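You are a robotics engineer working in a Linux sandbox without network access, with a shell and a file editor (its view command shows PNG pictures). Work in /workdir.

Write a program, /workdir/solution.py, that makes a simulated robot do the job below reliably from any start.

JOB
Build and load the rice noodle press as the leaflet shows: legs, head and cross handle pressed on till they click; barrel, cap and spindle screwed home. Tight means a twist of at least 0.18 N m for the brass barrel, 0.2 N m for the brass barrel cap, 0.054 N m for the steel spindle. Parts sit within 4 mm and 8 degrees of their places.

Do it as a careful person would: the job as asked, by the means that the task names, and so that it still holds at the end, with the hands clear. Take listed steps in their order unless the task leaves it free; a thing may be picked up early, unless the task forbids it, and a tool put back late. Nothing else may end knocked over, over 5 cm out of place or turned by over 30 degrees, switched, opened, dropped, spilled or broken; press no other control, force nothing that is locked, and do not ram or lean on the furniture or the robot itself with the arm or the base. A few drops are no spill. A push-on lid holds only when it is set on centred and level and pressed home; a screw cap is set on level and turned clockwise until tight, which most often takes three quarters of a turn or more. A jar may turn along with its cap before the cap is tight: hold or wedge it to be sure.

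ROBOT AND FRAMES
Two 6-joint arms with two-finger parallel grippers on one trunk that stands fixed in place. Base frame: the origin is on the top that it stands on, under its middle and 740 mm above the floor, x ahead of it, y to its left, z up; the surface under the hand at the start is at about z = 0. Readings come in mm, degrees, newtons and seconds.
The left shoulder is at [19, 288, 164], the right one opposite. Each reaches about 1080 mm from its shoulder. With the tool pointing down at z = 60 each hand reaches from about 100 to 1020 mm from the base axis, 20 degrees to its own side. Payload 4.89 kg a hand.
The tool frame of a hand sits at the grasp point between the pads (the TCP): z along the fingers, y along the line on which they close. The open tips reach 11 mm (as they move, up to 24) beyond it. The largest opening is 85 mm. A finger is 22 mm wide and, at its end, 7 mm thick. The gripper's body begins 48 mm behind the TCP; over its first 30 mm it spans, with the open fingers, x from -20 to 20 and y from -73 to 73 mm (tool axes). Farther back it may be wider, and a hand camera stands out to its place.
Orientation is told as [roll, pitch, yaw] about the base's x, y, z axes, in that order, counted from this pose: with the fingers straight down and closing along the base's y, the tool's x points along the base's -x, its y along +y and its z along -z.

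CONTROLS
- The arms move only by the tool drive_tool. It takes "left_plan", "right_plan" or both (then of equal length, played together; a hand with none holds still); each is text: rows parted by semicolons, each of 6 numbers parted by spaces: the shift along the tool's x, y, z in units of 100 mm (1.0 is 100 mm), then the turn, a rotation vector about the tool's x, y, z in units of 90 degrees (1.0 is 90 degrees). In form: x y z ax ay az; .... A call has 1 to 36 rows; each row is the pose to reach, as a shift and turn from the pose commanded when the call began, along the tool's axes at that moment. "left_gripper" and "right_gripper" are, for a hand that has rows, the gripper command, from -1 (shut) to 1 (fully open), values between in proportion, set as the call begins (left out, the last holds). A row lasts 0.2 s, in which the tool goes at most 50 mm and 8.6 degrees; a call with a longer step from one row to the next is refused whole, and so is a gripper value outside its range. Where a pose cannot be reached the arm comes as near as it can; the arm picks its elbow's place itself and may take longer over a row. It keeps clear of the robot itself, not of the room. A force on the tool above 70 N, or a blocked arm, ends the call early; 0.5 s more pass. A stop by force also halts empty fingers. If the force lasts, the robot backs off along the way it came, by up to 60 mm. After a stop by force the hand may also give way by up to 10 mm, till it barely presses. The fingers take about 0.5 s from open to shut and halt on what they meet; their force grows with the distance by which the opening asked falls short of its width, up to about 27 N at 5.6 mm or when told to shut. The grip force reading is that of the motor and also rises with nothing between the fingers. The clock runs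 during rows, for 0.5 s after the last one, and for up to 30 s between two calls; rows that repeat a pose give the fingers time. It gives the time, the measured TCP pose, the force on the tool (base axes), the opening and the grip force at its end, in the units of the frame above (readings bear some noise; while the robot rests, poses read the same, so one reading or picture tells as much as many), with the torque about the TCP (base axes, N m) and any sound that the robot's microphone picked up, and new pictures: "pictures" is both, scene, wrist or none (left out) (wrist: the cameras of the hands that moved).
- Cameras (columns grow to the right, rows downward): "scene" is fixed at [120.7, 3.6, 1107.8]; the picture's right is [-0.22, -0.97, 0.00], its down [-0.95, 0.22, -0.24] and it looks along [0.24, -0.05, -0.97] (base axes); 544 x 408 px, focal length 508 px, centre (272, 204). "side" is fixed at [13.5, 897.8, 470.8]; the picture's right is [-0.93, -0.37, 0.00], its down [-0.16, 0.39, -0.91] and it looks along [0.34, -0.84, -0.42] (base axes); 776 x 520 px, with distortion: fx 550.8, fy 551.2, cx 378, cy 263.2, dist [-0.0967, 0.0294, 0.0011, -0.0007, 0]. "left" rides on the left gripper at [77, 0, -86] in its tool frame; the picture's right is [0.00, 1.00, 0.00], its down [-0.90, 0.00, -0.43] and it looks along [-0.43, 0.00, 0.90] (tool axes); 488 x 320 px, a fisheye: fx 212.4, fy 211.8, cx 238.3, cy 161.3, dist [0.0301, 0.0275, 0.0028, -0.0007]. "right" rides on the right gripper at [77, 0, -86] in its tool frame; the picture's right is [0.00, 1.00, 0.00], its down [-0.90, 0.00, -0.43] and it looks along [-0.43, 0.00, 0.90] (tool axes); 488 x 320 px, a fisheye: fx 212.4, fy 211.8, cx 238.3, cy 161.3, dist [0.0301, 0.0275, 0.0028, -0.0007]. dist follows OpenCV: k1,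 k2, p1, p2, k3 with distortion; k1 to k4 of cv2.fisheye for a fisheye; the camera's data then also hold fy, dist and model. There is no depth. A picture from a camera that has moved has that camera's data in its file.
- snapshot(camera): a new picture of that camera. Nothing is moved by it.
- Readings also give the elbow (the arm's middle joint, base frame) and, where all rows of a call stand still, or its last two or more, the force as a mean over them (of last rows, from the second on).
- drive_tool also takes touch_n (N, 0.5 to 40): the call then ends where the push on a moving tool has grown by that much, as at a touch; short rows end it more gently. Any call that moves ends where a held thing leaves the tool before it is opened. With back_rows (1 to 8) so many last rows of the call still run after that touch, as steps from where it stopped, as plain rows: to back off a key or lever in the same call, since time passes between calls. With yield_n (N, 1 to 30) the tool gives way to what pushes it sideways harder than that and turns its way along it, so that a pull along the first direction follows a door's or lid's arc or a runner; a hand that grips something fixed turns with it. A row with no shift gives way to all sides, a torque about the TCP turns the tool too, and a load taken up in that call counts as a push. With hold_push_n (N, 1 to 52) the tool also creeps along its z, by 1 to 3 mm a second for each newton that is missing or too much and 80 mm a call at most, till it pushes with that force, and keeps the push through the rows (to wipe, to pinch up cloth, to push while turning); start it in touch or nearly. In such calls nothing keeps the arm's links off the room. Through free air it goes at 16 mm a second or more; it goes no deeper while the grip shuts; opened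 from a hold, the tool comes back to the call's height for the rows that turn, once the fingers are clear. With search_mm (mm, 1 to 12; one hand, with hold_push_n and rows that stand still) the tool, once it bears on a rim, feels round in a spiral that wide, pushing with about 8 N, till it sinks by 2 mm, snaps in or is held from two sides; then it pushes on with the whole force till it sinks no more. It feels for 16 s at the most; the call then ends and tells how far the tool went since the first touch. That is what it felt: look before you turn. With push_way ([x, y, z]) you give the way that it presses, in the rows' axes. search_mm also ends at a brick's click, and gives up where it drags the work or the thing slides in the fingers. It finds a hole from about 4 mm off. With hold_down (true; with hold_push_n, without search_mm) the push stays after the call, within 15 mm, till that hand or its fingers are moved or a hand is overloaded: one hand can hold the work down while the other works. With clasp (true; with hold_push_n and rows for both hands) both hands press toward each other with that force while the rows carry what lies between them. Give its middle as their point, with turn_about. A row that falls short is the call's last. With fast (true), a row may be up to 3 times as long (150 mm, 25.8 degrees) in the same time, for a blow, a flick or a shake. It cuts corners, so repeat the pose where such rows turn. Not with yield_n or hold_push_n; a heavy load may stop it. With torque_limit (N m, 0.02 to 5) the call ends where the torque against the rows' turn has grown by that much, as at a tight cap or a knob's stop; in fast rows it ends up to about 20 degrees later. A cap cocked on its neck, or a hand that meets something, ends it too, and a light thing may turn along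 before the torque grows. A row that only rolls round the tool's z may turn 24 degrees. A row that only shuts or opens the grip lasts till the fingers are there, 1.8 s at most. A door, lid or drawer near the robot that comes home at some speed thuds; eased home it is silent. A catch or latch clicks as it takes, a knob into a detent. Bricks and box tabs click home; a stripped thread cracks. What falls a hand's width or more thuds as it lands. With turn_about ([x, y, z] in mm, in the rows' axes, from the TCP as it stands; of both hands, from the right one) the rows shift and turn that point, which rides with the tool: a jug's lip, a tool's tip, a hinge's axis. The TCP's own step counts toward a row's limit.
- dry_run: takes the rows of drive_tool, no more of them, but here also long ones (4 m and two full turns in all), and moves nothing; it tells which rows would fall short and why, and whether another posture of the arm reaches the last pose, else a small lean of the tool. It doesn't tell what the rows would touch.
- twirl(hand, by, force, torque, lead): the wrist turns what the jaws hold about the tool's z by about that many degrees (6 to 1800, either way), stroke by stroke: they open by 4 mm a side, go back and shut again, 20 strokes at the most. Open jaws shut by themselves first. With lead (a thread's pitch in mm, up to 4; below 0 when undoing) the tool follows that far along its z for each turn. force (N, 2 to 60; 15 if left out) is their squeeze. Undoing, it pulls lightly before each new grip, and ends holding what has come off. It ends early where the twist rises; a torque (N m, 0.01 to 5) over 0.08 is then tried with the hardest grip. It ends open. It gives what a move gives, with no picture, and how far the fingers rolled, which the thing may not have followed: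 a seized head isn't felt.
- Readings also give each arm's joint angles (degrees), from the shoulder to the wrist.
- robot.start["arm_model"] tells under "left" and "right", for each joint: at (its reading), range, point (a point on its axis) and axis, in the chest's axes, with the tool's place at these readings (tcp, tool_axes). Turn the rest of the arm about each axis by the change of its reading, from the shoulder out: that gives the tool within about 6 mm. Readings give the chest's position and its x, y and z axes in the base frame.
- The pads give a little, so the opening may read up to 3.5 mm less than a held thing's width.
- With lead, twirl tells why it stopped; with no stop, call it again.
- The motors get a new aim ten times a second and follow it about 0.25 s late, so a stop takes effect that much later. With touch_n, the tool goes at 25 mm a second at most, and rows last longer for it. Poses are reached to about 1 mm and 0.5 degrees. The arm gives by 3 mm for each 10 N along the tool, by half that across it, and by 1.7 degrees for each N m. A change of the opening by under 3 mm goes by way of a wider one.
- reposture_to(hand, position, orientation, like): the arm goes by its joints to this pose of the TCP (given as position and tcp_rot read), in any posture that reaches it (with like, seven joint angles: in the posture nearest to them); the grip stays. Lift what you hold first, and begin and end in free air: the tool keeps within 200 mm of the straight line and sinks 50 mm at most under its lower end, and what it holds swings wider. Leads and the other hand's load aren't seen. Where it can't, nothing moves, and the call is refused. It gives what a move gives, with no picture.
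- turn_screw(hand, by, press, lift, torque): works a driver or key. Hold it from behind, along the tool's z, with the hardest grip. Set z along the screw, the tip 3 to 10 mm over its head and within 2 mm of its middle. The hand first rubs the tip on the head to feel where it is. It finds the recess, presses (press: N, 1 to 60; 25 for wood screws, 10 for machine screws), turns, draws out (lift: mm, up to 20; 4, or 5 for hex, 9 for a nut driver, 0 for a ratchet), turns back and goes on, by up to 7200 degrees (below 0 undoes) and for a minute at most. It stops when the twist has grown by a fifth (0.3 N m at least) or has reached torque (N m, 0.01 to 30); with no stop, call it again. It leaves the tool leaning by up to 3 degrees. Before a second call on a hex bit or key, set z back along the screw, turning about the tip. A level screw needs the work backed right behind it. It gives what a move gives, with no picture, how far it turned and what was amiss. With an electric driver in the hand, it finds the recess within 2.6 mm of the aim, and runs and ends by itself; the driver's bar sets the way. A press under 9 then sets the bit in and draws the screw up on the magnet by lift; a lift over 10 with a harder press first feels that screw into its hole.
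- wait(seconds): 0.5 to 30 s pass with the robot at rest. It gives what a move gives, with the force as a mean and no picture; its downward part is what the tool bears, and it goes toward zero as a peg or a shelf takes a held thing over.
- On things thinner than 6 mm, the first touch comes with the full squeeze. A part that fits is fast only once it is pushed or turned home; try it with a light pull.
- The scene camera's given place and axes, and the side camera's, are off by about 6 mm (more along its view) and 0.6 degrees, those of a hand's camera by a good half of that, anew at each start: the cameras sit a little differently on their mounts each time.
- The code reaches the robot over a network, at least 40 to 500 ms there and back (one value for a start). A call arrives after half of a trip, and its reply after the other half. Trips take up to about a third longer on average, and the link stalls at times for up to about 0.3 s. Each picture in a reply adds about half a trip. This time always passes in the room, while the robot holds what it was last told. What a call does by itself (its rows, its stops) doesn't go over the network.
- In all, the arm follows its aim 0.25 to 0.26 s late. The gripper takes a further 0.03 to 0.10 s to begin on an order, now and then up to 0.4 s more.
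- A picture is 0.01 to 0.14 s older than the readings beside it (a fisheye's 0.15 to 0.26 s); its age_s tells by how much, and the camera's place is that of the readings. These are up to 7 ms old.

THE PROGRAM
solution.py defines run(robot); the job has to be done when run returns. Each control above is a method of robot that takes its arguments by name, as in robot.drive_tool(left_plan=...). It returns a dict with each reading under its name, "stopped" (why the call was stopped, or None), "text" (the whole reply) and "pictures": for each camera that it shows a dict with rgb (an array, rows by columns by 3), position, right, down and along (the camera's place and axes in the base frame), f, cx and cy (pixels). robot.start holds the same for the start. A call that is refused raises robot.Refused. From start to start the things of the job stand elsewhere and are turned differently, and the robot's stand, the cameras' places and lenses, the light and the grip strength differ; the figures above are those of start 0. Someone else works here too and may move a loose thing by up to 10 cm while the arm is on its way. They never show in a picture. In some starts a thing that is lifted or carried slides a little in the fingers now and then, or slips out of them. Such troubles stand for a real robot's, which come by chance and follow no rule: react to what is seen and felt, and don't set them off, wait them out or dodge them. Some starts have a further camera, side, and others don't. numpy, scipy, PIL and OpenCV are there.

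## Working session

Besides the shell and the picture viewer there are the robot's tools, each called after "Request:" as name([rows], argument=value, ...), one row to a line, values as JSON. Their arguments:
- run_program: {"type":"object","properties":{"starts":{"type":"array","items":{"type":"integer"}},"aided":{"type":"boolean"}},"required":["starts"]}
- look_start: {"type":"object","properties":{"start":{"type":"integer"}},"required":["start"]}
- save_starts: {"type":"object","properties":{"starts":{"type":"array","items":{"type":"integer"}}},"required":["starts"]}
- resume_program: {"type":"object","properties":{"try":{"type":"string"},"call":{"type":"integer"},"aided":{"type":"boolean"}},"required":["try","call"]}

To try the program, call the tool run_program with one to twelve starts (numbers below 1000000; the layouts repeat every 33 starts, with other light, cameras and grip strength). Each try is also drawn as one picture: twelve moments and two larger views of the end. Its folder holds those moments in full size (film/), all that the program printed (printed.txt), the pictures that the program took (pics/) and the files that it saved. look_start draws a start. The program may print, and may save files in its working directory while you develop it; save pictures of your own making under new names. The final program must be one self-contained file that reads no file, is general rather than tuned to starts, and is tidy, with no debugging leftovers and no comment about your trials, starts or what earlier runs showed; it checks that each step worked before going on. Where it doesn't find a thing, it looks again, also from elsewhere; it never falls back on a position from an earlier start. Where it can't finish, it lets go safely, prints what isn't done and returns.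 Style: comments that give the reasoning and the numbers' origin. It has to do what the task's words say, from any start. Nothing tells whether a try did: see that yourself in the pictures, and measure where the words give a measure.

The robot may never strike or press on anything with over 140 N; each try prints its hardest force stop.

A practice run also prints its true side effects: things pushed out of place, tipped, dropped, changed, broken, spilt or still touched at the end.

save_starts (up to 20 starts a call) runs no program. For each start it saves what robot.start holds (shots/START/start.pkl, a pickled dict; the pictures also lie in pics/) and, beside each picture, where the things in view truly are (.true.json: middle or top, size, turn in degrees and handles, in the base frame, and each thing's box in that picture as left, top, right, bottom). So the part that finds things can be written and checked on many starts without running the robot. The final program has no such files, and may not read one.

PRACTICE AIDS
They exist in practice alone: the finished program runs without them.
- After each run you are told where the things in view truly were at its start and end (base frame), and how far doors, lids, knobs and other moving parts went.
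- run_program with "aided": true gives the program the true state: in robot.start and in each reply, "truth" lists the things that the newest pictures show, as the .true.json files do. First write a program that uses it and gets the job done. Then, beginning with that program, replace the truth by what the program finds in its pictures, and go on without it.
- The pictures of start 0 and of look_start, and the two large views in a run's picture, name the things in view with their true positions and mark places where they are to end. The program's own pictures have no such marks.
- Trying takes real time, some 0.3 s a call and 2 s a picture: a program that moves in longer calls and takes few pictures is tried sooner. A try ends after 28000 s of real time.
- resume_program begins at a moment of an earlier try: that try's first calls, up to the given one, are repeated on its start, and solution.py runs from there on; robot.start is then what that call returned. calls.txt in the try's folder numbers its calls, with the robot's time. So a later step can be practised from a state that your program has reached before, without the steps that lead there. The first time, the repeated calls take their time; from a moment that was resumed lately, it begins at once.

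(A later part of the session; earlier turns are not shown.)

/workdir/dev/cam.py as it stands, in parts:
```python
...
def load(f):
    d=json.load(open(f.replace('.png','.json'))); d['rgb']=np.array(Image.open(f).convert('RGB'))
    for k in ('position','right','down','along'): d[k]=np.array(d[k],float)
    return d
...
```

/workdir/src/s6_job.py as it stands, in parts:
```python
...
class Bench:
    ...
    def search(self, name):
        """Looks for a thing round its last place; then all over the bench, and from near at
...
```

```bash
cd /workdir; cat dev/presses.py; for r in 47 63; do echo == $r; grep "touch_n=\(4.5\|7\)" runs/035_start$r/log.txt | sed -E 's/drive .*touch_n=([0-9.]+) [a-z]+_plan=[^|]*\|/n\1/' | sed -E "s/stopped in row.*//" | cut -c1-150 | head -80; done
```

```text
import sys,re
import numpy as np
# per stage: press spots with sounds (during press / during retreat), running count
for run in sys.argv[1:]:
    c=0; out=[]; cur=''; legs=[]
    for l in open(f'/workdir/runs/{run}/log.txt'):
        if l.startswith('*') and (' seated ' in l or 'TWIST' in l):
            n=l.split('] ')[1].split(' err')[0].replace('seated ','')[:5]; out.append(f'\n  {n}={c}:'); cur=''
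        m=re.search(r"heard: ([^'\"]*)",l)
        if m and l[0]=='#':
            w=[x.strip() for x in m.group(1).split(',')]; c+=w.count('snap')-w.count('pop')
            cur+=('' if 'touch_n' in l else '~')+''.join({'snap':'+','pop':'-'}.get(x,'?') for x in w)
        if l.startswith('*') and ' press ' in l:
            p=np.array([float(v) for v in re.search(r'press \[([^\]]*)\]',l).group(1).split()])
            if p[2]<88:
                k=next((i for i,q in enumerate(legs) if np.hypot(*(q-p)[:2])<20),None)
                if k is None: legs.append(p); k=len(legs)-1
                n='cba'[k%3]
            else: n='T'
            out.append(n+cur); cur=''
    print(run,re.sub(r'\n  [^\n]*:(?= ?\n|$)','',' '.join(out)).replace('\n  ','; '))
== 47
#132 t=271.9 r2.7 n4.5 [245.4, 84.6, 106.9] [-0.3, 0.1, -30.3] F[0.0, 0.7, 0.0] T0.0 w0.0 f30.3 ['heard: snap', "
#136 t=281.1 r3.2 n4.5 [245.9, -41.9, 107.0] [0.0, -0.1, -29.9] F[0.2, 0.2, 1.0] T-0.02 w0.0 f29.6 ['heard: snap', "
#231 t=444.9 r3.0 n4.5 [244.6, 84.9, 106.9] [-0.1, 0.2, 59.8] F[-0.2, -1.3, -0.1] T0.02 w0.0 f29.6 ['heard: snap', "
#235 t=455.0 r3.1 n4.5 [246.4, -42.9, 106.9] [0.2, -0.4, 60.1] F[0.4, -0.7, -0.6] T0.01 w0.0 f30.3 ["
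#239 t=465.4 r2.5 n4.5 [353.3, 20.1, 106.9] [-0.4, 0.1, 30.0] F[-0.4, -0.1, 0.9] T0.0 w0.0 f29.8 ["
#243 t=475.5 r2.9 n4.5 [255.6, -22.8, 104.1] [0.3, 0.0, 59.7] F[0.2, -0.5, 0.7] T0.0 w0.0 f29.4 ["
#247 t=486.6 r2.7 n4.5 [256.4, 63.6, 104.1] [-0.2, 0.1, 120.3] F[-0.7, -0.7, -0.1] T0.04 w0.0 f29.7 ["
#252 t=505.1 r3.9 n4.5 [330.9, 24.6, 104.1] [0.2, 0.0, -0.3] F[0.2, -0.3, -0.5] T0.0 w0.0 f29.8 ["
#256 t=515.7 r2.7 n7 [245.5, 83.4, 107.1] [0.1, -0.1, -29.7] F[-0.3, -0.5, 0.4] T0.04 w0.0 f30.0 ["
#260 t=525.4 r2.5 n7 [245.6, -40.3, 106.9] [-0.1, 0.3, -60.1] F[0.6, -0.3, 0.2] T-0.02 w0.0 f29.8 ["
#264 t=535.8 r3.9 n7 [351.2, 21.3, 106.7] [-0.1, -0.3, -30.0] F[0.4, 0.2, 1.0] T0.0 w0.0 f29.3 ["
#269 t=553.8 r4.8 n7 [252.2, -25.2, 104.0] [0.0, 0.0, 60.2] F[-0.5, -0.2, 0.3] T0.02 w0.0 f26.9 ["
#273 t=565.2 r4.1 n7 [256.3, 65.7, 104.2] [0.0, 0.0, 120.1] F[0.3, -1.0, 1.3] T0.01 w0.0 f26.9 ["
#278 t=584.4 r5.6 n7 [332.9, 21.3, 104.1] [0.0, -0.1, 0.0] F[-0.7, 0.3, 1.0] T0.0 w0.0 f30.3 ["
#298 t=626.2 r3.6 n4.5 [245.0, 82.6, 106.8] [-0.3, 0.1, -59.6] F[0.8, -0.8, 0.0] T-0.02 w0.1 f30.3 ["
#302 t=636.1 r3.2 n4.5 [244.6, -41.6, 106.9] [0.2, 0.0, -90.0] F[0.1, 0.8, 1.0] T0.04 w0.1 f30.0 ["
#306 t=646.4 r4.5 n4.5 [352.5, 21.6, 106.9] [-0.2, 0.1, -60.2] F[-0.6, 0.6, 0.3] T0.01 w0.1 f29.1 ["
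#310 t=657.6 r4.8 n4.5 [256.4, -21.2, 103.8] [0.3, 0.1, -119.8] F[0.3, 0.5, 0.3] T0.0 w0.1 f30.0 ["
#314 t=668.9 r3.4 n4.5 [256.2, 64.3, 104.2] [0.1, 0.1, -60.3] F[-0.4, -0.3, 0.6] T0.02 w0.1 f29.6 ["
#318 t=680.1 r3.7 n4.5 [331.5, 22.3, 104.1] [-0.2, 0.1, 0.0] F[-0.6, 0.3, 0.7] T0.0 w0.1 f29.3 ["
#322 t=689.9 r3.3 n7 [243.2, 83.3, 107.1] [0.1, 0.2, -29.6] F[0.3, -0.3, 0.5] T0.02 w0.1 f29.6 ["
#326 t=700.5 r3.7 n7 [244.6, -40.8, 106.8] [-0.2, -0.2, -60.3] F[-0.3, 0.0, 1.0] T0.0 w0.1 f29.9 ["
#330 t=710.1 r3.3 n7 [352.8, 22.0, 106.9] [0.3, 0.0, -29.9] F[0.1, 0.1, -0.3] T0.03 w0.1 f30.1 ["
#335 t=727.0 r4.3 n7 [255.8, -24.8, 104.1] [-0.1, 0.2, 60.0] F[0.0, -0.8, 0.7] T0.0 w0.0 f30.0 ["
#339 t=738.5 r4.4 n7 [256.7, 64.1, 103.9] [-0.1, -0.1, 119.9] F[-0.8, 0.2, 0.9] T0.0 w0.0 f29.7 ["
#344 t=757.8 r3.4 n7 [329.6, 23.2, 104.1] [0.1, -0.1, 0.0] F[1.0, -0.3, 1.0] T-0.01 w0.1 f29.8 ["
#374 t=822.8 r3.0 n4.5 [245.2, 82.9, 107.0] [-0.2, 0.4, 90.2] F[-0.3, 0.8, 0.8] T0.0 w0.0 f29.2 ["
#378 t=832.8 r2.9 n4.5 [244.9, -42.7, 106.9] [0.1, -0.2, 89.9] F[0.4, -1.2, 0.0] T-0.04 w0.0 f29.8 ["
#382 t=843.0 r3.7 n4.5 [352.2, 21.1, 106.8] [-0.1, 0.2, 60.0] F[-0.8, 0.3, 1.1] T-0.01 w0.0 f29.8 ["
#386 t=853.9 r3.3 n4.5 [256.5, -23.2, 104.0] [-0.1, -0.2, 60.0] F[-0.8, 0.2, 0.9] T-0.01 w0.0 f29.2 ["
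#390 t=865.6 r3.8 n4.5 [255.8, 62.4, 104.2] [-0.1, 0.0, 119.9] F[0.1, 0.4, 0.2] T-0.01 w0.0 f29.8 ["
#395 t=883.8 r3.7 n4.5 [329.7, 19.8, 103.9] [-0.1, 0.0, 0.0] F[-1.0, -0.6, 0.5] T0.01 w0.0 f29.8 ["
#399 t=893.5 r3.2 n7 [244.5, 85.4, 106.9] [-0.1, -0.1, -30.1] F[0.1, -0.4, -0.1] T0.0 w0.0 f30.3 ["
#403 t=903.9 r4.4 n7 [245.2, -41.8, 106.9] [0.0, 0.0, -59.8] F[-0.9, 0.2, 1.3] T0.01 w0.0 f30.4 ['heard: snap', "
#407 t=913.9 r3.0 n7 [354.4, 21.4, 107.0] [0.0, 0.1, -30.5] F[0.1, -0.1, -0.9] T0.02 w0.0 f30.0 ["
#412 t=930.2 r4.0 n7 [258.3, -23.6, 103.8] [-0.1, 0.3, 59.9] F[-0.9, -0.4, -0.4] T0.01 w0.0 f29.9 ["
#416 t=942.5 r4.8 n7 [255.2, 63.3, 103.9] [-0.1, -0.3, 120.3] F[0.2, 0.1, 0.9] T0.0 w0.0 f30.0 ["
#421 t=961.4 r3.3 n7 [329.8, 20.8, 103.8] [0.2, -0.1, 0.3] F[1.0, 0.2, 0.8] T0.01 w0.0 f29.3 ["
#502 t=1114.1 r3.3 n4.5 [244.9, 84.0, 106.8] [0.0, -0.2, 89.9] F[-0.5, -0.2, 1.5] T0.01 w0.0 f30.1 ['heard: snap', "
#506 t=1124.1 r3.3 n4.5 [245.3, -42.9, 107.1] [0.2, 0.1, 89.9] F[-0.1, 0.0, 0.1] T0.01 w0.0 f30.0 ['heard: snap, snap, snap', "
#585 t=1249.5 r2.9 n4.5 [244.5, 82.5, 107.0] [0.1, -0.4, 90.1] F[-1.2, 0.5, -0.4] T-0.02 w0.0 f29.8 ["
#589 t=1260.0 r4.3 n4.5 [244.9, -42.4, 107.0] [-0.1, 0.1, 90.0] F[0.3, -0.9, 0.6] T0.0 w0.0 f29.6 ['heard: snap', "
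#593 t=1270.4 r2.9 n4.5 [353.9, 20.4, 106.8] [0.1, 0.1, 30.3] F[-0.9, -1.0, -0.4] T0.04 w0.0 f29.8 ["
#597 t=1280.9 r4.9 n4.5 [251.1, -23.4, 110.8] [-10.7, -6.4, 60.3] F[-0.1, -1.4, -0.3] T-0.02 w0.0 f29.5 ["
#601 t=1291.8 r4.3 n4.5 [253.0, 68.7, 105.8] [-5.6, 10.5, 89.3] F[-0.1, 0.5, 0.0] T-0.01 w0.0 f29.9 ["
#605 t=1303.8 r3.5 n4.5 [334.2, 20.2, 105.7] [5.8, 10.4, 30.7] F[0.3, -0.7, -0.1] T-0.03 w0.0 f29.8 ["
#609 t=1314.5 r2.9 n7 [245.7, 82.4, 107.0] [-0.2, -0.2, 90.0] F[-0.1, -0.4, 1.7] T0.02 w0.0 f29.6 ["
#613 t=1325.1 r4.3 n7 [245.5, -42.3, 107.0] [0.1, 0.2, 90.2] F[-0.4, 1.1, 0.4] T-0.04 w0.0 f29.9 ["
#617 t=1336.2 r3.4 n7 [352.6, 20.4, 106.8] [0.1, 0.1, 29.8] F[0.7, 0.1, 1.4] T0.0 w0.0 f30.0 ['heard: snap', "
#621 t=1346.6 r3.9 n7 [250.7, -24.1, 111.0] [-10.6, -6.2, 60.4] F[-1.8, 0.8, 0.6] T0.01 w0.0 f29.6 ["
#625 t=1358.0 r5.9 n7 [252.8, 67.4, 106.0] [-5.9, 10.5, 89.8] F[0.5, 0.3, 0.6] T-0.02 w0.0 f30.1 ["
#629 t=1369.2 r4.6 n7 [335.8, 19.9, 105.9] [6.2, 10.6, 30.3] F[0.3, -0.1, 0.3] T0.02 w0.0 f29.7 ["
#654 t=1415.2 r4.8 n4.5 [242.3, 85.4, 107.0] [-6.4, 10.3, 89.4] F[0.5, 0.1, 0.3] T-0.02 w0.1 f29.0 ['heard: snap', "
#658 t=1427.0 r4.9 n4.5 [239.6, -42.1, 107.1] [-10.1, -5.6, 60.4] F[0.1, -1.0, -0.5] T0.02 w0.1 f29.5 ["
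#663 t=1445.0 r5.3 n4.5 [354.3, 18.0, 107.0] [0.3, -0.4, -149.7] F[-0.6, 0.1, 0.8] T0.0 w0.0 f29.9 ["
#667 t=1459.2 r6.8 n4.5 [251.9, -29.0, 105.7] [-21.3, 11.7, 177.6] F[-0.2, 0.3, 0.7] T-0.03 w0.0 f29.7 ["
#671 t=1471.8 r4.8 n4.5 [249.5, 72.9, 104.8] [21.2, 11.9, -177.7] F[0.1, -0.9, 0.5] T-0.01 w0.0 f29.5 ["
#675 t=1482.5 r5.8 n4.5 [333.6, 26.1, 111.1] [10.3, -6.1, 179.3] F[0.9, 0.1, 1.4] T0.02 w0.0 f29.3 ["
#679 t=1491.8 r4.5 n4.5 [280.4, 20.9, 240.9] [0.2, 0.2, -179.9] F[-0.6, 0.3, 0.5] T0.0 w0.0 f29.8 ["
#683 t=1503.5 r6.2 n7 [239.5, 86.3, 106.3] [10.2, 6.1, -149.6] F[0.0, 0.6, 0.5] T-0.01 w0.0 f29.5 ["
#687 t=1515.4 r7.0 n7 [243.2, -45.8, 107.2] [-10.3, 5.9, 179.6] F[0.4, 0.3, 0.7] T0.0 w0.0 f29.6 ["
#691 t=1526.0 r6.0 n7 [353.5, 21.8, 107.0] [0.0, -0.2, -150.1] F[-0.6, 1.0, 0.4] T-0.02 w0.0 f29.3 ['heard: snap', "
#695 t=1539.0 r5.3 n7 [250.8, -30.2, 105.5] [-21.1, 11.9, 177.8] F[-0.9, 0.1, 0.1] T0.02 w0.0 f29.8 ["
#699 t=1552.2 r7.3 n7 [249.2, 73.9, 105.0] [21.1, 11.9, -177.8] F[-0.1, 0.9, -0.1] T-0.01 w0.0 f29.9 ["
#703 t=1565.0 r4.5 n7 [334.3, 25.1, 110.7] [10.3, -6.5, 179.5] F[1.8, 0.4, 1.0] T0.01 w0.0 f29.8 ["
#707 t=1575.0 r4.6 n7 [279.0, 21.3, 240.8] [0.1, 0.2, -179.7] F[-0.6, -0.1, 0.6] T-0.01 w0.0 f29.9 ["
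== 63
#151 t=353.1 r3.5 n4.5 [359.5, 35.0, 107.1] [-0.2, 0.2, 0.1] F[0.3, 0.3, 0.3] T0.0 w0.0 f19.1 ['heard: snap', "
#155 t=363.1 r2.9 n4.5 [252.3, 97.8, 107.1] [0.2, 0.0, 0.1] F[0.5, -0.5, -0.1] T-0.04 w0.0 f19.2 ['heard: snap', "
#261 t=570.6 r2.6 n4.5 [359.8, 34.4, 106.9] [-0.1, 0.1, 30.0] F[0.6, -0.1, 0.7] T0.0 w0.0 f18.4 ['heard: pop, snap, snap', "
#265 t=581.9 r2.9 n4.5 [251.4, 95.1, 106.8] [0.0, -0.3, 60.1] F[0.1, 0.6, -0.6] T0.0 w0.0 f18.6 ['heard: snap, pop', "
#269 t=592.1 r2.8 n4.5 [252.1, -27.5, 107.0] [0.2, 0.2, 60.1] F[0.6, 0.2, 0.6] T-0.02 w0.0 f19.0 ["
#273 t=604.2 r4.4 n4.5 [337.2, 32.9, 103.9] [0.0, -0.1, 0.1] F[-0.4, 0.1, 1.3] T0.0 w0.0 f15.0 ['heard: snap', "
#277 t=616.5 r3.6 n4.5 [261.7, -9.9, 104.1] [-0.1, 0.0, 59.8] F[0.4, -0.4, 0.8] T0.03 w0.0 f18.4 ["
#281 t=629.0 r4.5 n4.5 [263.5, 78.0, 104.0] [0.2, -0.1, 120.1] F[-0.8, 0.3, 0.4] T-0.01 w0.0 f18.4 ["
#285 t=639.6 r4.6 n7 [359.9, 33.6, 107.0] [-0.2, 0.0, 120.2] F[0.1, 0.0, 0.1] T-0.02 w0.0 f18.6 ["
#289 t=650.3 r3.8 n7 [252.4, 96.9, 107.0] [0.0, 0.2, 120.1] F[-0.3, 0.0, 0.1] T-0.01 w0.0 f18.6 ['heard: snap', "
#396 t=870.2 r3.4 n4.5 [359.6, 33.5, 106.9] [0.1, 0.0, -30.1] F[-0.5, 0.1, -0.1] T-0.01 w0.2 f18.7 ["
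#400 t=881.8 r4.0 n4.5 [251.0, 96.3, 106.8] [0.1, -0.1, -29.7] F[0.3, -1.3, 0.3] T0.0 w0.2 f19.0 ['heard: snap, snap, snap', "
#404 t=893.6 r3.3 n4.5 [251.9, -29.0, 106.9] [0.0, 0.2, -89.9] F[0.4, 0.1, 0.4] T0.01 w0.2 f15.1 ["
#409 t=911.3 r2.8 n4.5 [338.9, 35.5, 104.0] [0.2, -0.1, 0.0] F[-0.1, -0.6, 1.1] T0.02 w0.0 f19.3 ["
#413 t=923.7 r4.4 n4.5 [256.7, -10.5, 105.9] [-0.2, -12.1, 29.8] F[-0.9, -0.3, 0.5] T-0.01 w0.0 f18.9 ["
#417 t=936.5 r3.9 n4.5 [263.0, 83.5, 105.9] [-0.1, 12.0, 90.0] F[-0.7, -1.1, 0.3] T-0.03 w0.0 f19.7 ["
#421 t=948.5 r5.0 n7 [359.8, 34.2, 106.9] [0.2, 0.2, 30.3] F[0.4, -0.4, 0.6] T0.01 w0.0 f15.4 ["
#425 t=960.1 r3.7 n7 [251.7, 97.9, 107.0] [-0.1, 0.0, -30.3] F[0.3, -0.2, 0.1] T-0.01 w0.0 f19.6 ['heard: snap', "
#514 t=1121.5 r3.7 n4.5 [358.3, 33.6, 107.0] [-0.1, 0.1, 30.4] F[-0.1, -0.4, 0.0] T0.02 w0.2 f15.2 ["
#518 t=1133.2 r3.9 n4.5 [252.8, 96.7, 106.9] [0.1, -0.4, 89.9] F[-0.4, -0.3, 0.7] T0.03 w0.2 f19.8 ["
#522 t=1143.7 r3.6 n4.5 [251.1, -29.3, 107.0] [-0.1, 0.3, 90.1] F[-0.3, -0.7, 0.4] T0.02 w0.2 f20.0 ["
#526 t=1156.9 r4.5 n4.5 [342.3, 33.8, 105.8] [6.1, 10.4, 30.3] F[-0.9, 0.2, 0.7] T0.02 w0.2 f20.5 ['heard: snap', "
#546 t=1202.3 r3.7 n4.5 [360.0, 33.1, 107.0] [-0.1, 0.1, 149.9] F[0.1, -0.2, 1.0] T-0.02 w0.1 f19.0 ['heard: snap', "
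#550 t=1215.0 r4.3 n4.5 [248.8, 100.2, 107.1] [10.1, 5.7, -179.2] F[0.2, 0.1, 0.9] T0.03 w0.1 f18.9 ['heard: pop, pop, pop', "
#554 t=1227.2 r4.3 n4.5 [248.0, -30.7, 106.9] [-10.3, 6.2, 149.6] F[-0.3, 0.9, 0.6] T0.02 w0.1 f19.3 ["
#558 t=1240.1 r3.7 n4.5 [340.9, 30.5, 105.4] [0.1, -11.7, 149.8] F[1.1, 0.6, 0.2] T0.01 w0.1 f18.7 ['heard: snap', "
#562 t=1255.7 r3.8 n4.5 [258.0, -19.5, 105.3] [-21.1, 11.5, 177.9] F[0.4, 0.4, -0.6] T0.02 w0.1 f19.3 ["
#566 t=1269.4 r3.5 n4.5 [257.3, 85.5, 105.2] [20.9, 11.8, -177.8] F[-0.8, -0.5, 0.6] T0.01 w0.1 f19.4 ["
#570 t=1280.0 r2.6 n4.5 [286.9, 33.3, 240.8] [0.3, -0.1, 150.0] F[0.2, 0.3, 0.0] T-0.01 w0.1 f18.9 ["
#574 t=1291.0 r3.3 n7 [360.7, 33.5, 107.0] [-0.2, 0.2, 150.0] F[0.8, -0.5, 0.7] T-0.01 w0.1 f19.3 ["
#578 t=1303.9 r3.5 n7 [249.0, 100.8, 107.2] [10.2, 5.9, -179.7] F[-0.7, 0.7, 1.6] T-0.01 w0.1 f19.0 ["
#582 t=1316.3 r3.4 n7 [247.8, -32.5, 106.7] [-10.1, 6.0, 149.8] F[0.3, -0.2, 0.3] T-0.01 w0.1 f14.9 ["
#586 t=1330.2 r4.3 n7 [341.9, 31.7, 105.7] [-0.1, -11.9, 150.0] F[-0.3, 0.1, 1.1] T0.0 w0.1 f19.1 ["
#590 t=1345.3 r4.6 n7 [257.4, -19.9, 105.5] [-21.2, 11.5, 177.5] F[0.4, -1.0, -0.2] T-0.01 w0.1 f19.3 ["
#594 t=1358.8 r3.2 n7 [257.5, 85.8, 105.1] [21.3, 12.0, -177.7] F[0.4, 0.3, 0.2] T-0.01 w0.1 f19.1 ["
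#598 t=1370.0 r3.2 n7 [287.4, 32.7, 240.9] [-0.2, -0.2, 150.1] F[0.0, 0.3, 1.9] T-0.01 w0.1 f18.8 ["
#602 t=1380.2 r2.5 n4.5 [359.7, 33.9, 107.1] [0.1, -0.1, 150.1] F[-0.1, -0.1, -0.2] T0.0 w0.1 f18.9 ["
#606 t=1392.1 r3.1 n4.5 [248.2, 100.3, 107.1] [10.5, 6.3, -179.9] F[0.3, 0.2, -1.0] T0.02 w0.1 f19.1 ['heard: pop', "
#610 t=1403.8 r3.7 n4.5 [247.9, -32.0, 106.8] [-10.4, 5.9, 149.8] F[-0.6, 1.3, 0.6] T0.01 w0.1 f19.3 ['heard: snap', "
#614 t=1416.5 r4.9 n4.5 [342.8, 30.7, 105.9] [-0.1, -12.0, 150.1] F[-0.1, -1.3, 1.0] T0.02 w0.1 f18.7 ["
#618 t=1432.8 r5.0 n4.5 [257.1, -18.0, 105.5] [-21.1, 11.4, 177.7] F[0.2, 0.7, 0.6] T0.0 w0.1 f19.7 ["
#622 t=1445.8 r5.0 n4.5 [256.7, 85.6, 104.9] [21.4, 11.9, -178.0] F[-0.2, -0.9, 0.5] T0.0 w0.1 f19.5 ["
#626 t=1456.6 r4.0 n4.5 [288.2, 32.9, 240.8] [-0.2, -0.2, 150.1] F[-0.3, 0.2, 0.9] T0.0 w0.1 f19.0 ["
#630 t=1468.0 r4.5 n7 [359.5, 33.1, 107.0] [0.2, -0.1, 150.1] F[0.3, -0.2, 0.4] T0.02 w0.1 f19.3 ["
#634 t=1480.7 r4.6 n7 [249.5, 100.8, 107.2] [10.3, 5.9, -179.4] F[0.1, -0.4, 1.6] T-0.01 w0.1 f19.1 ['heard: snap', "
#638 t=1493.1 r6.5 n7 [245.9, -32.1, 106.4] [-10.3, 6.3, 149.4] F[-0.1, 0.5, -0.1] T-0.02 w0.1 f18.6 ["
#642 t=1507.0 r6.5 n7 [342.5, 30.6, 105.8] [-0.3, -12.1, 150.0] F[0.4, -0.1, 0.4] T-0.02 w0.1 f19.0 ["
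#646 t=1521.1 r5.5 n7 [257.2, -18.4, 105.5] [-21.0, 11.5, 177.9] F[0.3, -0.4, 0.3] T0.02 w0.1 f19.2 ["
#650 t=1535.1 r6.6 n7 [258.0, 85.4, 105.4] [20.8, 11.8, -177.8] F[-0.9, 0.4, 0.9] T0.0 w0.1 f19.3 ["
#654 t=1546.0 r3.4 n7 [287.6, 34.1, 240.9] [0.3, 0.3, 150.0] F[0.7, 0.6, 1.0] T0.0 w0.1 f18.6 ["
#658 t=1556.6 r4.1 n4.5 [358.5, 33.0, 107.0] [-0.2, -0.1, 150.0] F[0.4, 0.0, -0.6] T0.0 w0.1 f19.2 ["
#662 t=1570.3 r5.1 n4.5 [247.8, 100.6, 107.0] [10.4, 5.9, -179.8] F[0.6, 0.9, 0.4] T0.05 w0.1 f19.0 ['heard: pop', "
#666 t=1582.4 r4.4 n4.5 [248.0, -31.2, 106.9] [-10.3, 6.3, 149.7] F[-0.9, -0.2, 0.2] T0.01 w0.1 f18.9 ['heard: pop', "
#670 t=1594.8 r5.5 n4.5 [341.6, 30.3, 105.9] [-0.1, -12.0, 149.9] F[1.3, -0.3, 0.9] T0.01 w0.1 f18.8 ["
#674 t=1611.0 r5.7 n4.5 [258.2, -18.3, 105.3] [-21.0, 11.4, 178.0] F[0.1, 0.3, 0.0] T0.02 w0.1 f19.3 ["
#678 t=1624.5 r5.0 n4.5 [258.2, 83.8, 105.2] [20.9, 11.9, -177.9] F[0.4, -0.5, 1.0] T0.01 w0.1 f19.1 ["
#682 t=1635.6 r4.5 n4.5 [286.3, 33.4, 240.9] [0.2, 0.2, 149.9] F[-0.6, -0.2, -0.1] T0.0 w0.1 f19.0 ["
#686 t=1646.8 r4.8 n7 [360.1, 35.3, 106.9] [-0.2, -0.1, 149.9] F[0.4, 0.8, 1.0] T-0.02 w0.1 f19.3 ["
#690 t=1659.8 r6.4 n7 [249.1, 98.9, 107.3] [10.4, 5.8, -179.5] F[-0.4, -0.2, 0.1] T0.0 w0.1 f18.7 ['heard: snap', "
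#694 t=1672.4 r3.4 n7 [246.5, -32.1, 106.4] [-10.4, 6.2, 149.7] F[0.4, -0.1, 0.5] T-0.02 w0.1 f19.2 ['heard: snap', "
#698 t=1684.3 r4.3 n7 [341.6, 32.1, 105.9] [0.1, -12.0, 149.9] F[-0.8, 0.2, 0.4] T0.0 w0.1 f19.0 ["
#702 t=1699.9 r6.1 n7 [258.4, -20.2, 105.7] [-21.4, 11.7, 177.7] F[0.0, 0.8, 1.7] T0.01 w0.1 f18.9 ["
#706 t=1714.3 r6.7 n7 [256.3, 86.2, 105.0] [21.3, 11.5, -177.7] F[0.9, -0.5, 0.9] T0.01 w0.1 f19.0 ["
#710 t=1725.2 r4.9 n7 [286.8, 32.5, 240.6] [0.0, 0.0, 150.0] F[1.0, 0.1, 0.7] T0.01 w0.1 f15.0 ["
#714 t=1735.9 r5.4 n4.5 [359.3, 33.7, 107.1] [-0.2, 0.1, 149.9] F[-0.5, -0.4, 1.1] T-0.01 w0.1 f18.9 ["
#718 t=1749.7 r5.0 n4.5 [250.0, 100.4, 107.4] [10.3, 5.9, -179.3] F[0.3, 0.5, 0.5] T0.02 w0.1 f18.8 ['heard: pop', "
#722 t=1761.6 r4.4 n4.5 [246.7, -32.3, 106.5] [-10.3, 6.0, 149.3] F[-0.3, -0.5, 0.3] T0.0 w0.1 f19.2 ["
#726 t=1775.0 r4.6 n4.5 [342.2, 32.4, 105.9] [0.0, -11.7, 150.0] F[-0.2, -0.6, 0.6] T0.0 w0.1 f19.2 ["
#730 t=1791.7 r5.0 n4.5 [256.1, -19.4, 105.4] [-21.1, 11.5, 177.8] F[0.2, -0.2, 0.7] T0.01 w0.1 f18.8 ["
#734 t=1804.9 r4.7 n4.5 [258.4, 84.6, 105.3] [21.2, 11.9, -177.5] F[0.3, 0.0, -0.4] T-0.01 w0.1 f18.4 ["
#738 t=1816.2 r5.1 n4.5 [285.5, 34.2, 240.8] [-0.3, -0.1, 150.0] F[0.6, 0.4, 0.1] T0.0 w0.1 f19.0 ["
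#742 t=1827.2 r4.5 n7 [360.4, 32.3, 107.0] [0.1, 0.1, 150.0] F[-0.9, -0.8, 1.5] T-0.03 w0.1 f18.9 ["
#746 t=1841.4 r5.4 n7 [248.3, 100.5, 107.2] [10.3, 6.1, -179.7] F[-0.5, 0.8, 0.2] T0.02 w0.1 f18.8 ['heard: snap', "
#750 t=1853.8 r6.9 n7 [247.8, -32.0, 106.6] [-10.2, 5.8, 149.6] F[-0.2, -0.4, 0.3] T0.01 w0.1 f19.6 ["
#754 t=1867.9 r6.8 n7 [342.4, 31.1, 105.7] [-0.2, -11.9, 150.0] F[-0.2, -0.6, 0.2] T0.01 w0.1 f18.8 ["
#758 t=1881.9 r5.2 n7 [257.1, -18.4, 105.4] [-21.1, 11.6, 178.0] F[-0.7, -0.6, 0.8] T-0.04 w0.1 f18.8 ["
#762 t=1896.2 r5.9 n7 [258.3, 83.7, 105.2] [21.1, 11.5, -178.1] F[0.0, -0.5, 0.7] T0.01 w0.1 f18.6 ["
#766 t=1907.4 r6.0 n7 [286.7, 35.0, 240.8] [-0.2, 0.3, 150.2] F[0.7, 0.1, 0.6] T-0.01 w0.1 f18.7 ["
#770 t=1918.3 r5.6 n4.5 [359.5, 33.2, 107.0] [0.2, -0.1, 149.7] F[-0.1, 0.0, 0.4] T0.01 w0.1 f19.0 ["
#774 t=1932.3 r6.2 n4.5 [247.9, 99.3, 107.3] [10.2, 6.0, -179.1] F[0.5, -0.3, 0.7] T0.0 w0.1 f19.0 ['heard: snap', "
```

```bash
cd /workdir; cat > /tmp/hz.py <<'EOF'
import sys,re,pickle,numpy as np
def recs(run):
    with open(f'/workdir/runs/{run}/views.pkl','rb') as f:
        while True:
            try: yield pickle.load(f)
            except EOFError: return
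for run in sys.argv[1:]:
    cnt={}; c=0
    for l in open(f'/workdir/runs/{run}/log.txt'):
        if l[0]=='#':
            m=re.search(r"heard: ([^'\"]*)",l)
            if m:
                w=[x.strip() for x in m.group(1).split(',')]; c+=w.count('snap')-w.count('pop')
            cnt[int(l[1:].split()[0])]=c
    out=[]; last=None
    for r in recs(run):
        t=r['truth']
        legs=sorted([x['centre'] for x in t if x['name']=='steel leg'],key=lambda c:(round(c[0]/30),c[1]))
        head=[x['centre'][2] for x in t if x['name']=='three-armed press head']
        if head and 80<head[0]<90:
            s=f"{cnt.get(r['n'])}:{'/'.join('%.1f'%(l[2]-47) for l in legs)}|{head[0]-85:.1f}"
            if s!=last: out.append(f"#{r['n']} {s}")
            last=s
    print(run,'  '.join(out))
EOF
python3 /tmp/hz.py 035_start47 035_start63 035_start66 035_start69 035_start74; python3 - <<'EOF'
import pickle
f=open('/workdir/runs/035_start47/views.pkl','rb')
while True:
    try: r=pickle.load(f)
    except EOFError: break
print(r['truth'][:3])
EOF
cat dev/main_click2.py
```

```text
035_start47 #129 2:0.0/0.0/0.0|0.0  #140 4:0.0/0.0/0.0|0.0  #228 1:0.0/0.0/0.0|0.0  #281 2:0.0/0.0/0.0|0.0  #499 0:1.0/1.0/1.0|1.0  #509 4:0.0/0.0/0.0|0.0  #582 1:0.0/0.0/0.0|0.0  #651 2:0.0/0.0/0.0|0.0
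035_start63 #148 2:0.0/0.0/0.0|0.0  #159 4:0.0/0.0/0.0|0.0  #199 2:0.0/0.0/0.0|0.0  #258 1:0.0/0.0/0.0|0.0  #292 4:0.0/0.0/0.0|0.0  #393 0:1.0/1.0/1.0|1.0  #429 4:0.0/0.0/0.0|0.0  #511 3:0.0/0.0/0.0|0.0  #529 4:0.0/0.0/0.0|0.0  #543 3:0.0/0.0/0.0|0.0
035_start66 #144 2:0.0/0.0/0.0|0.0  #175 4:0.0/0.0/0.0|0.0  #248 0:1.0/1.0/1.0|1.0  #266 4:0.0/0.0/0.0|0.0  #369 0:1.0/1.0/1.0|1.0  #379 4:0.0/0.0/0.0|0.0  #448 0:1.0/1.0/1.0|1.0  #466 4:0.0/0.0/0.0|0.0  #482 3:0.0/0.0/0.0|0.0
035_start69 #159 1:0.0/0.0/0.0|1.0  #193 4:0.0/0.0/0.0|0.0  #229 1:0.0/0.0/0.0|0.0  #232 3:0.0/0.0/0.0|0.0  #237 2:0.0/0.0/0.0|0.0  #248 1:0.0/0.0/0.0|0.0  #300 0:1.0/1.0/1.0|1.0  #318 4:0.0/0.0/0.0|0.0  #414 0:1.0/1.0/1.0|1.0  #426 4:0.0/0.0/0.0|0.0  #495 3:0.0/0.0/0.0|0.0  #515 4:0.0/0.0/0.0|0.0  #533 3:0.0/0.0/0.0|0.0
035_start74 #128 1:0.0/0.0/0.0|0.0  #159 4:0.0/0.0/0.0|0.0  #292 0:1.0/1.0/1.0|1.0  #311 4:0.0/0.0/0.0|0.0  #410 0:1.0/1.0/1.0|1.0  #446 4:0.0/0.0/0.0|0.0  #509 3:0.0/0.0/0.0|0.0  #527 4:0.0/0.0/0.0|0.0  #544 5:0.0/0.0/0.0|0.0
[{'name': 'noodle press base', 'centre': [281.0, 20.0, 11.0], 'size': [188.0, 188.0, 21.0], 'yaw': -91.0, 'tilt': 0, 'foot_top_z': [0.0, 21.0]}, {'name': 'noodle dish', 'centre': [280.0, 20.0, 19.0], 'size': [92.0, 90.0, 18.0], 'yaw': 92.0, 'tilt': 0, 'foot_top_z': [10.0, 28.0]}, {'name': 'pierced brass disc', 'centre': [282.0, 19.0, 83.0], 'size': [50.0, 50.0, 6.0], 'yaw': -92.0, 'tilt': 0, 'foot_top_z': [80.0, 86.0]}]


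# ---- click experiment 2
def _since(b): return _G['snd'][b:]
def _net(t): return t.count('+')-t.count('-')
def _spot(s,arm,point,opening):
    tools=[shift(point)@turn(yaw*Z)@DOWN@shift(0,0,-tip_reach(opening)) for yaw in range(0,360,30)]
    ways=[[shift(0,0,4)@t,shift(0,0,50)@t] for t in tools]
    costs=ways_cost(arm,ways,opening)
    far=[np.abs(solve_arm(arm.side,t)-arm.joints).max()/4 if np.isfinite(c) else 0 for t,c in zip(tools,costs)]
    k=np.argmin(costs+far)
    return ways[k] if np.isfinite(costs[k]) else None
def _ramp(s,arm,point,opening,forces):
    w=_spot(s,arm,point,opening)
    if w is None: return 'X'
    near,away=w; arm.travel(away,opening); arm.line(near,0.3); arm.settle(near); out=[]
    b=len(_G['snd']); arm.line(shift(0,0,-12)@near,0.02,touch_n=2.5); out.append(_since(b)); top=arm.aim; z0=arm.pose[2,3]
    for f in forces:
        b=len(_G['snd']); arm.drive([shift(0,0,-0.3*f)@top]*2)
        if _since(b): F=arm.read('contact_force'); out.append(f'{_since(b)}@{F[2]:.0f}/{np.hypot(F[0],F[1]):.0f}')
    b=len(_G['snd']); arm.line(shift(0,0,2)@top,0.05,rest=0); arm.line(away,0.4)
    if _since(b): out.append('~'+_since(b))
    return '('+' '.join(x for x in out if x)+')'
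def _grab(s,arm):
    a,home=s.screwing_pose(arm,'barrel',shift(*s.things['base'].pose[:2,3],86))
    a.travel(shift(0,0,50)@home,62); a.line(home,0.2); a.settle(home); return a,home
def _build(s):
    s.survey()
    for name in (*LEGS,'head','barrel'): s.fit_part(name)
    arm=next(a for a in s.arms if not a.parked); base=s.things['base'].pose; c=base[:3,3]*(X+Y)
    legs=[apply(base@k,(0,0,83)) for k in SOCKETS]; spokes=[apply(base@k,(50,0,82)) for k in SPOKES]
    top=lambda F:_ramp(s,arm,c+154*Z,40,F)
    LIGHT,HARD=(3,6,9),(3,6,10,16,24,34)
    def lift():
        a,home=_grab(s,arm); b=len(_G['snd']); a.set_opening(0); out='g'+_since(b)
        for up in (2,4,7,12):
            b=len(_G['snd']); a.line(shift(0,0,up)@home,0.05); out+=f' u{_since(b)}@{a.read("contact_force")[2]:.0f}'
        b=len(_G['snd']); a.line(shift(0,0,-5)@home,0.05,touch_n=18); out+=' d'+_since(b)
        b=len(_G['snd']); a.set_opening(62); a.back_off(50); return '('+out+' r'+_since(b)+')'
    def counter():
        a,home=_grab(s,arm); b=len(_G['snd']); a.set_opening(48); a.roll(-3,2); out=_since(b)
        b=len(_G['snd']); a.set_opening(62); a.back_off(50); return '('+out+' r'+_since(b)+')'+top(LIGHT)
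    steps={'T':lambda:top(LIGHT),'TH':lambda:top(HARD),'L':lambda:''.join(_ramp(s,arm,p,0,LIGHT) for p in legs),
           'LH':lambda:''.join(_ramp(s,arm,p,0,HARD[:5]) for p in legs),'S':lambda:''.join(_ramp(s,arm,p,0,HARD[:4]) for p in spokes),'lift':lift,'counter':counter}
    orders=[('T','L','TH','LH','S','lift'),('TH','L','lift','L'),('L','T','S','counter','L'),('T','L','counter','lift','L')]
    k0=int(c[0])
    for k in range(8):
        a,home=_grab(s,arm); b=len(_G['snd']); a.set_opening(0); a.roll(30,1); a.set_opening(62); t=_since(b); a.back_off(50)
        low=min(_net(t[:i]) for i in range(len(t)+1)); zero=b+next(i for i in range(len(t)+1) if _net(t[:i])==low)
        out=f'twist[{_since(b)}]'
        for name in orders[(k+k0)%4]:
            out+=f' {name}{steps[name]()}={_net(_since(zero))}'
            if _net(_since(zero))>=4: break
        _note('TRIAL',out)
        if _G['clock']>1100: break
Job.build=_build
```

```bash
cd /workdir; cat > /tmp/ep.py <<'EOF'
import sys,re,glob,numpy as np
for run in sys.argv[1:]:
    c=0; eps=[]; cur=None; snd=''; stage=''
    for l in open(f'{run}/log.txt'):
        if l[0]=='#':
            m=re.search(r"heard: ([^'\"]*)",l)
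            if m:
                w=[x.strip() for x in m.group(1).split(',')]; c+=w.count('snap')-w.count('pop')
                snd+=('' if 'touch_n' in l else '~')+''.join({'snap':'+','pop':'-'}.get(x,'') for x in w)
        elif ' seated ' in l:
            stage=l.split('] ')[1].split(' err')[0].replace('seated ','')[:4]; cur=None; snd=''; c0=c
        elif ' press [' in l:
            if cur is None: cur=[f'{stage}{c0}:']; eps.append(cur)
            cur.append(snd or '.'); snd=''; 
            if len(cur)>1: cur.append(('=',c))
    out=[]
    for e in eps:
        toks=[t for t in e[1:] if isinstance(t,str)]
        out.append(e[0]+' '.join(toks).replace('. .','..').replace('. .','..')+f'={e[-1][1]}')
    print(run.split('/')[-1][2:].replace('_start','_'),' | '.join(out))
EOF
python3 /tmp/ep.py runs/034_start* runs/035_start* runs/033_start* runs/032_start* | cut -c1-330
```

```text
4_38 barr0:+ + . + .... +=4 | cap-2:+ +++=2 | spin0:-+ + . +=2 | hand3:......=3
4_44 head1:+ + ...... +=4 | barr0:+ + + +=4 | cap0:+ + + +=4 | spin3:-~+ ... +=4 | hand2:+~+ .. ~--+~+ + .=5
4_48 head2:+ +=4 | barr0:+ + . ++=4 | pist2:+ . +=4 | cap0:+ ++ ..... +=4 | spin1:...... + . +~- ...=2 | hand4:-~+ .. + ..=5
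4_51 leg 0:+=1 | barr3:.. +=4 | cap0:+ + + +=4 | spin3:+=4 | hand5:.. - ...... +=5
4_52 head1:+ . + .... +=4 | barr0:+ + + +=4 | cap0:. ++ +- + ... +=4 | hand2:++-~+ .. + ..=5
4_53 head1:. + .... ~+ .....=3 | disc3:- ..... + . +=4 | barr0:+ + . ++=4
4_54 head3:- . + ... +=4 | cap0:. ++ + .... +=4 | spin3:.. -~+ +=4 | hand5:..... ~-- + ~- + . +=5
4_56 head1:+ + +=4 | barr-1:+ + + +=3 | cap-1:+ ++ ..... +=3 | spin2:-~+ .. +=3 | hand2:-~+ --~++ . + .. +=4
4_59 head3:+=4 | barr0:+ + . ++=4 | cap0:+ +++=4 | spin3:... +=4 | hand4:- ..... + +=5
4_60 barr0:+ + + +=4 | cap1:+++=4 | spin0:. ++~+ . +=4 | hand5:- ...... +=5
4_64 barr0:+ . + ++=4 | pist2:+ +=4 | cap0:. ++ + +=4 | spin1:~++ . - ++=4 | hand5:.. - .. --~++ .. -~+ . +=5
4_65 barr0:+ + + +=4 | cap0:. +++ .... +=4 | spin3:.... +=4 | hand5:......=5
5_46 head2:+ . +=4
5_47 head2:+ +=4 | barr1:+ ...........=2 | doug2:............=2 | pist2:....... +~- ....=2 | cap0:+ +++=4 | spin1:. +~- ...... +~- ...=1 | hand2:+~- ........ +~- ....=2
5_63 head2:+ +=4 | barr1:-++ +- . + ... +=4 | cap0:. +++ ..... +=4 | spin3:... +=4 | hand3:+ ---~+ . + ..... ~- ..... - + ..... + ...... - - ..... + + ..... - ...... +~- ...... +=3
5_66 head2:.. + ... +=4 | barr0:+ + . ++=4 | cap0:+ +++=4 | spin0:+ +-+~+ . +=4 | hand3:. +--~+-+ + + ..=5
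5_67 barr0:+ . + + ... +=4 | cap0:+ +++=4 | spin0:+ + + . +=4 | hand5:. - - ~-+--++ ++ .=5
5_68 barr0:+ . + + ... +=4 | cap1:+++=4 | spin0:+ +++=4 | hand5:.. - ...... +=5
5_69 leg 1:. +=2 | head1:+ . - ++ ... +=4 | barr0:+ + + +=4 | cap0:+ +++=4 | spin3:- -~++ --~++ +=4 | hand3:+ -~+ -~+ + ..=5
5_74 head1:. + + ... +=4 | barr0:+ + + +=4 | cap0:+ ++ ..... +=4 | spin3:- + . +=4 | hand5:......=5
5_82 barr0:. + + + .. +=4 | cap0:+ ++ ..... +=4 | spin0:+ +++=4 | hand2:++ .. + ..=5
5_84 head2:+ . +=4 | barr0:+ + . + .... +=4 | cap0:+ +++=4 | spin0:+ +++=4 | hand3:+ .. + ..=5
5_86 head3:. +=4 | barr0:+ + + +=4 | cap0:. ++ .... + +=4 | spin1:+~+ ... +=4 | hand5:- - ..... + +=5
5_90 head2:. - + + ... +=4 | barr-1:+ + + +=3 | cap0:+ - + ... + +=3 | spin-2:. ++++=2 | hand3:......=3
3_11 head1:- + + + .. +=4 | barr0:+ + + +=4 | cap0:. +++ +=4 | spin3:.. -~+ +=4 | hand4:...=4
3_12 head3:- + - ... + . +=4 | barr0:+ + . ++=4 | pist1:+ + ...... +=4 | cap0:~+ +++=4 | spin0:~+ +++=4 | hand2:++ .. + ..=5
3_17 head1:+ + ...... +=4 | barr2:- + + ... +=4 | cap0:+ +++=4 | spin3:+=4 | hand5:... + ~---~+ ++=6
3_19 
3_21 head1:+ . + .... +=4 | barr0:+ + + +=4 | doug4:~=4 | cap0:+ + + +=4 | spin0:+ + ...... + ...=3
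3_23 head1:+ + +=4 | barr2:. + +=4
3_25 head3:+=4 | barr0:+ + + + ~=4 | cap0:~+ +++=4 | spin3:+=4 | hand5:......=5
3_26 leg 2:. - .. + .=2 | dish2:......=2 | head0:+ + - - + + .... - .=1 | disc0:+ + .. - .. + .. - .=1 | barr1:+ ...........=2 | doug2:- - .. + + ......=2
3_29 head3:+=4 | barr1:. + + +=4 | cap1:+ + +=4 | spin1:+ . + +=4 | hand3:+ .. + ..=5
3_31 
3_32 head1:+ + +=4 | barr0:+ + + +=4
3_6 barr0:+ + + +=4 | cap0:+ +++=4 | spin3:~- -~-+ ++ +=4 | hand5:.. - .... - . + . ~---++~+ +=5
2_10 head3:+=4 | barr0:+ . + ++=4 | cap0:. ++ + +=4 | spin0:+++ +=4 | hand5:- . - .... + . +=5
2_15 head2:.. + .... +=4 | barr0:+ + + +=4
2_16 head1:+ + ...... +=4 | barr0:+ + + +=4 | cap0:. ++~-+ -+~+ +=4 | spin0:+ ++ - .... + +=4 | hand4:... + ..=5
2_18 head3:........ +=4 | barr0:+ + . + .... +=4 | cap0:+ +++=4 | spin3:... +=4
2_22 head2:+ +=4 | barr0:. + + + .. +=4 | cap0:+ +++=4 | spin3:... ~--++~- + . +=4 | hand4:. -~+ . ~-- +++ .=5
2_24 head1:+- + + +=4 | barr0:+ + + +=4 | cap0:. ++ +- + .. +=4 | spin0:+ + + .... +=4 | hand4:-~+ .. + ..=5
2_28 barr0:+ + + +=4 | pist1:+ + . +=4 | cap0:+ +++=4 | spin0:+ ++ - .... + +=4 | hand3:+ .. + ..=5
2_4 head1:+ + +=4 | barr0:+ + + +=4 | pist2:+ ...... - + ...=3 | cap0:+ +++=4 | spin0:- +++ - .... + ....=2 | hand1:++ .. + ..=4
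2_5 barr0:+ + + + ~--~++=4
2_7 head1:+ + +=4 | barr0:+ + + +=4 | cap0:+ +++=4 | spin1:+~+ .. +=4 | hand5:......=5
2_8 head3:+=4 | barr0:+ . + + ... +=4 | pist1:+ + +=4 | cap1:. +++=4 | spin0:. +++ .... +=4 | hand3:... + .. +=5
2_9 barr3:- - + ... + +=4 | cap0:+ +++=4 | spin0:+ +++=4 | hand5:- - . ~--+ +++ .=5
```

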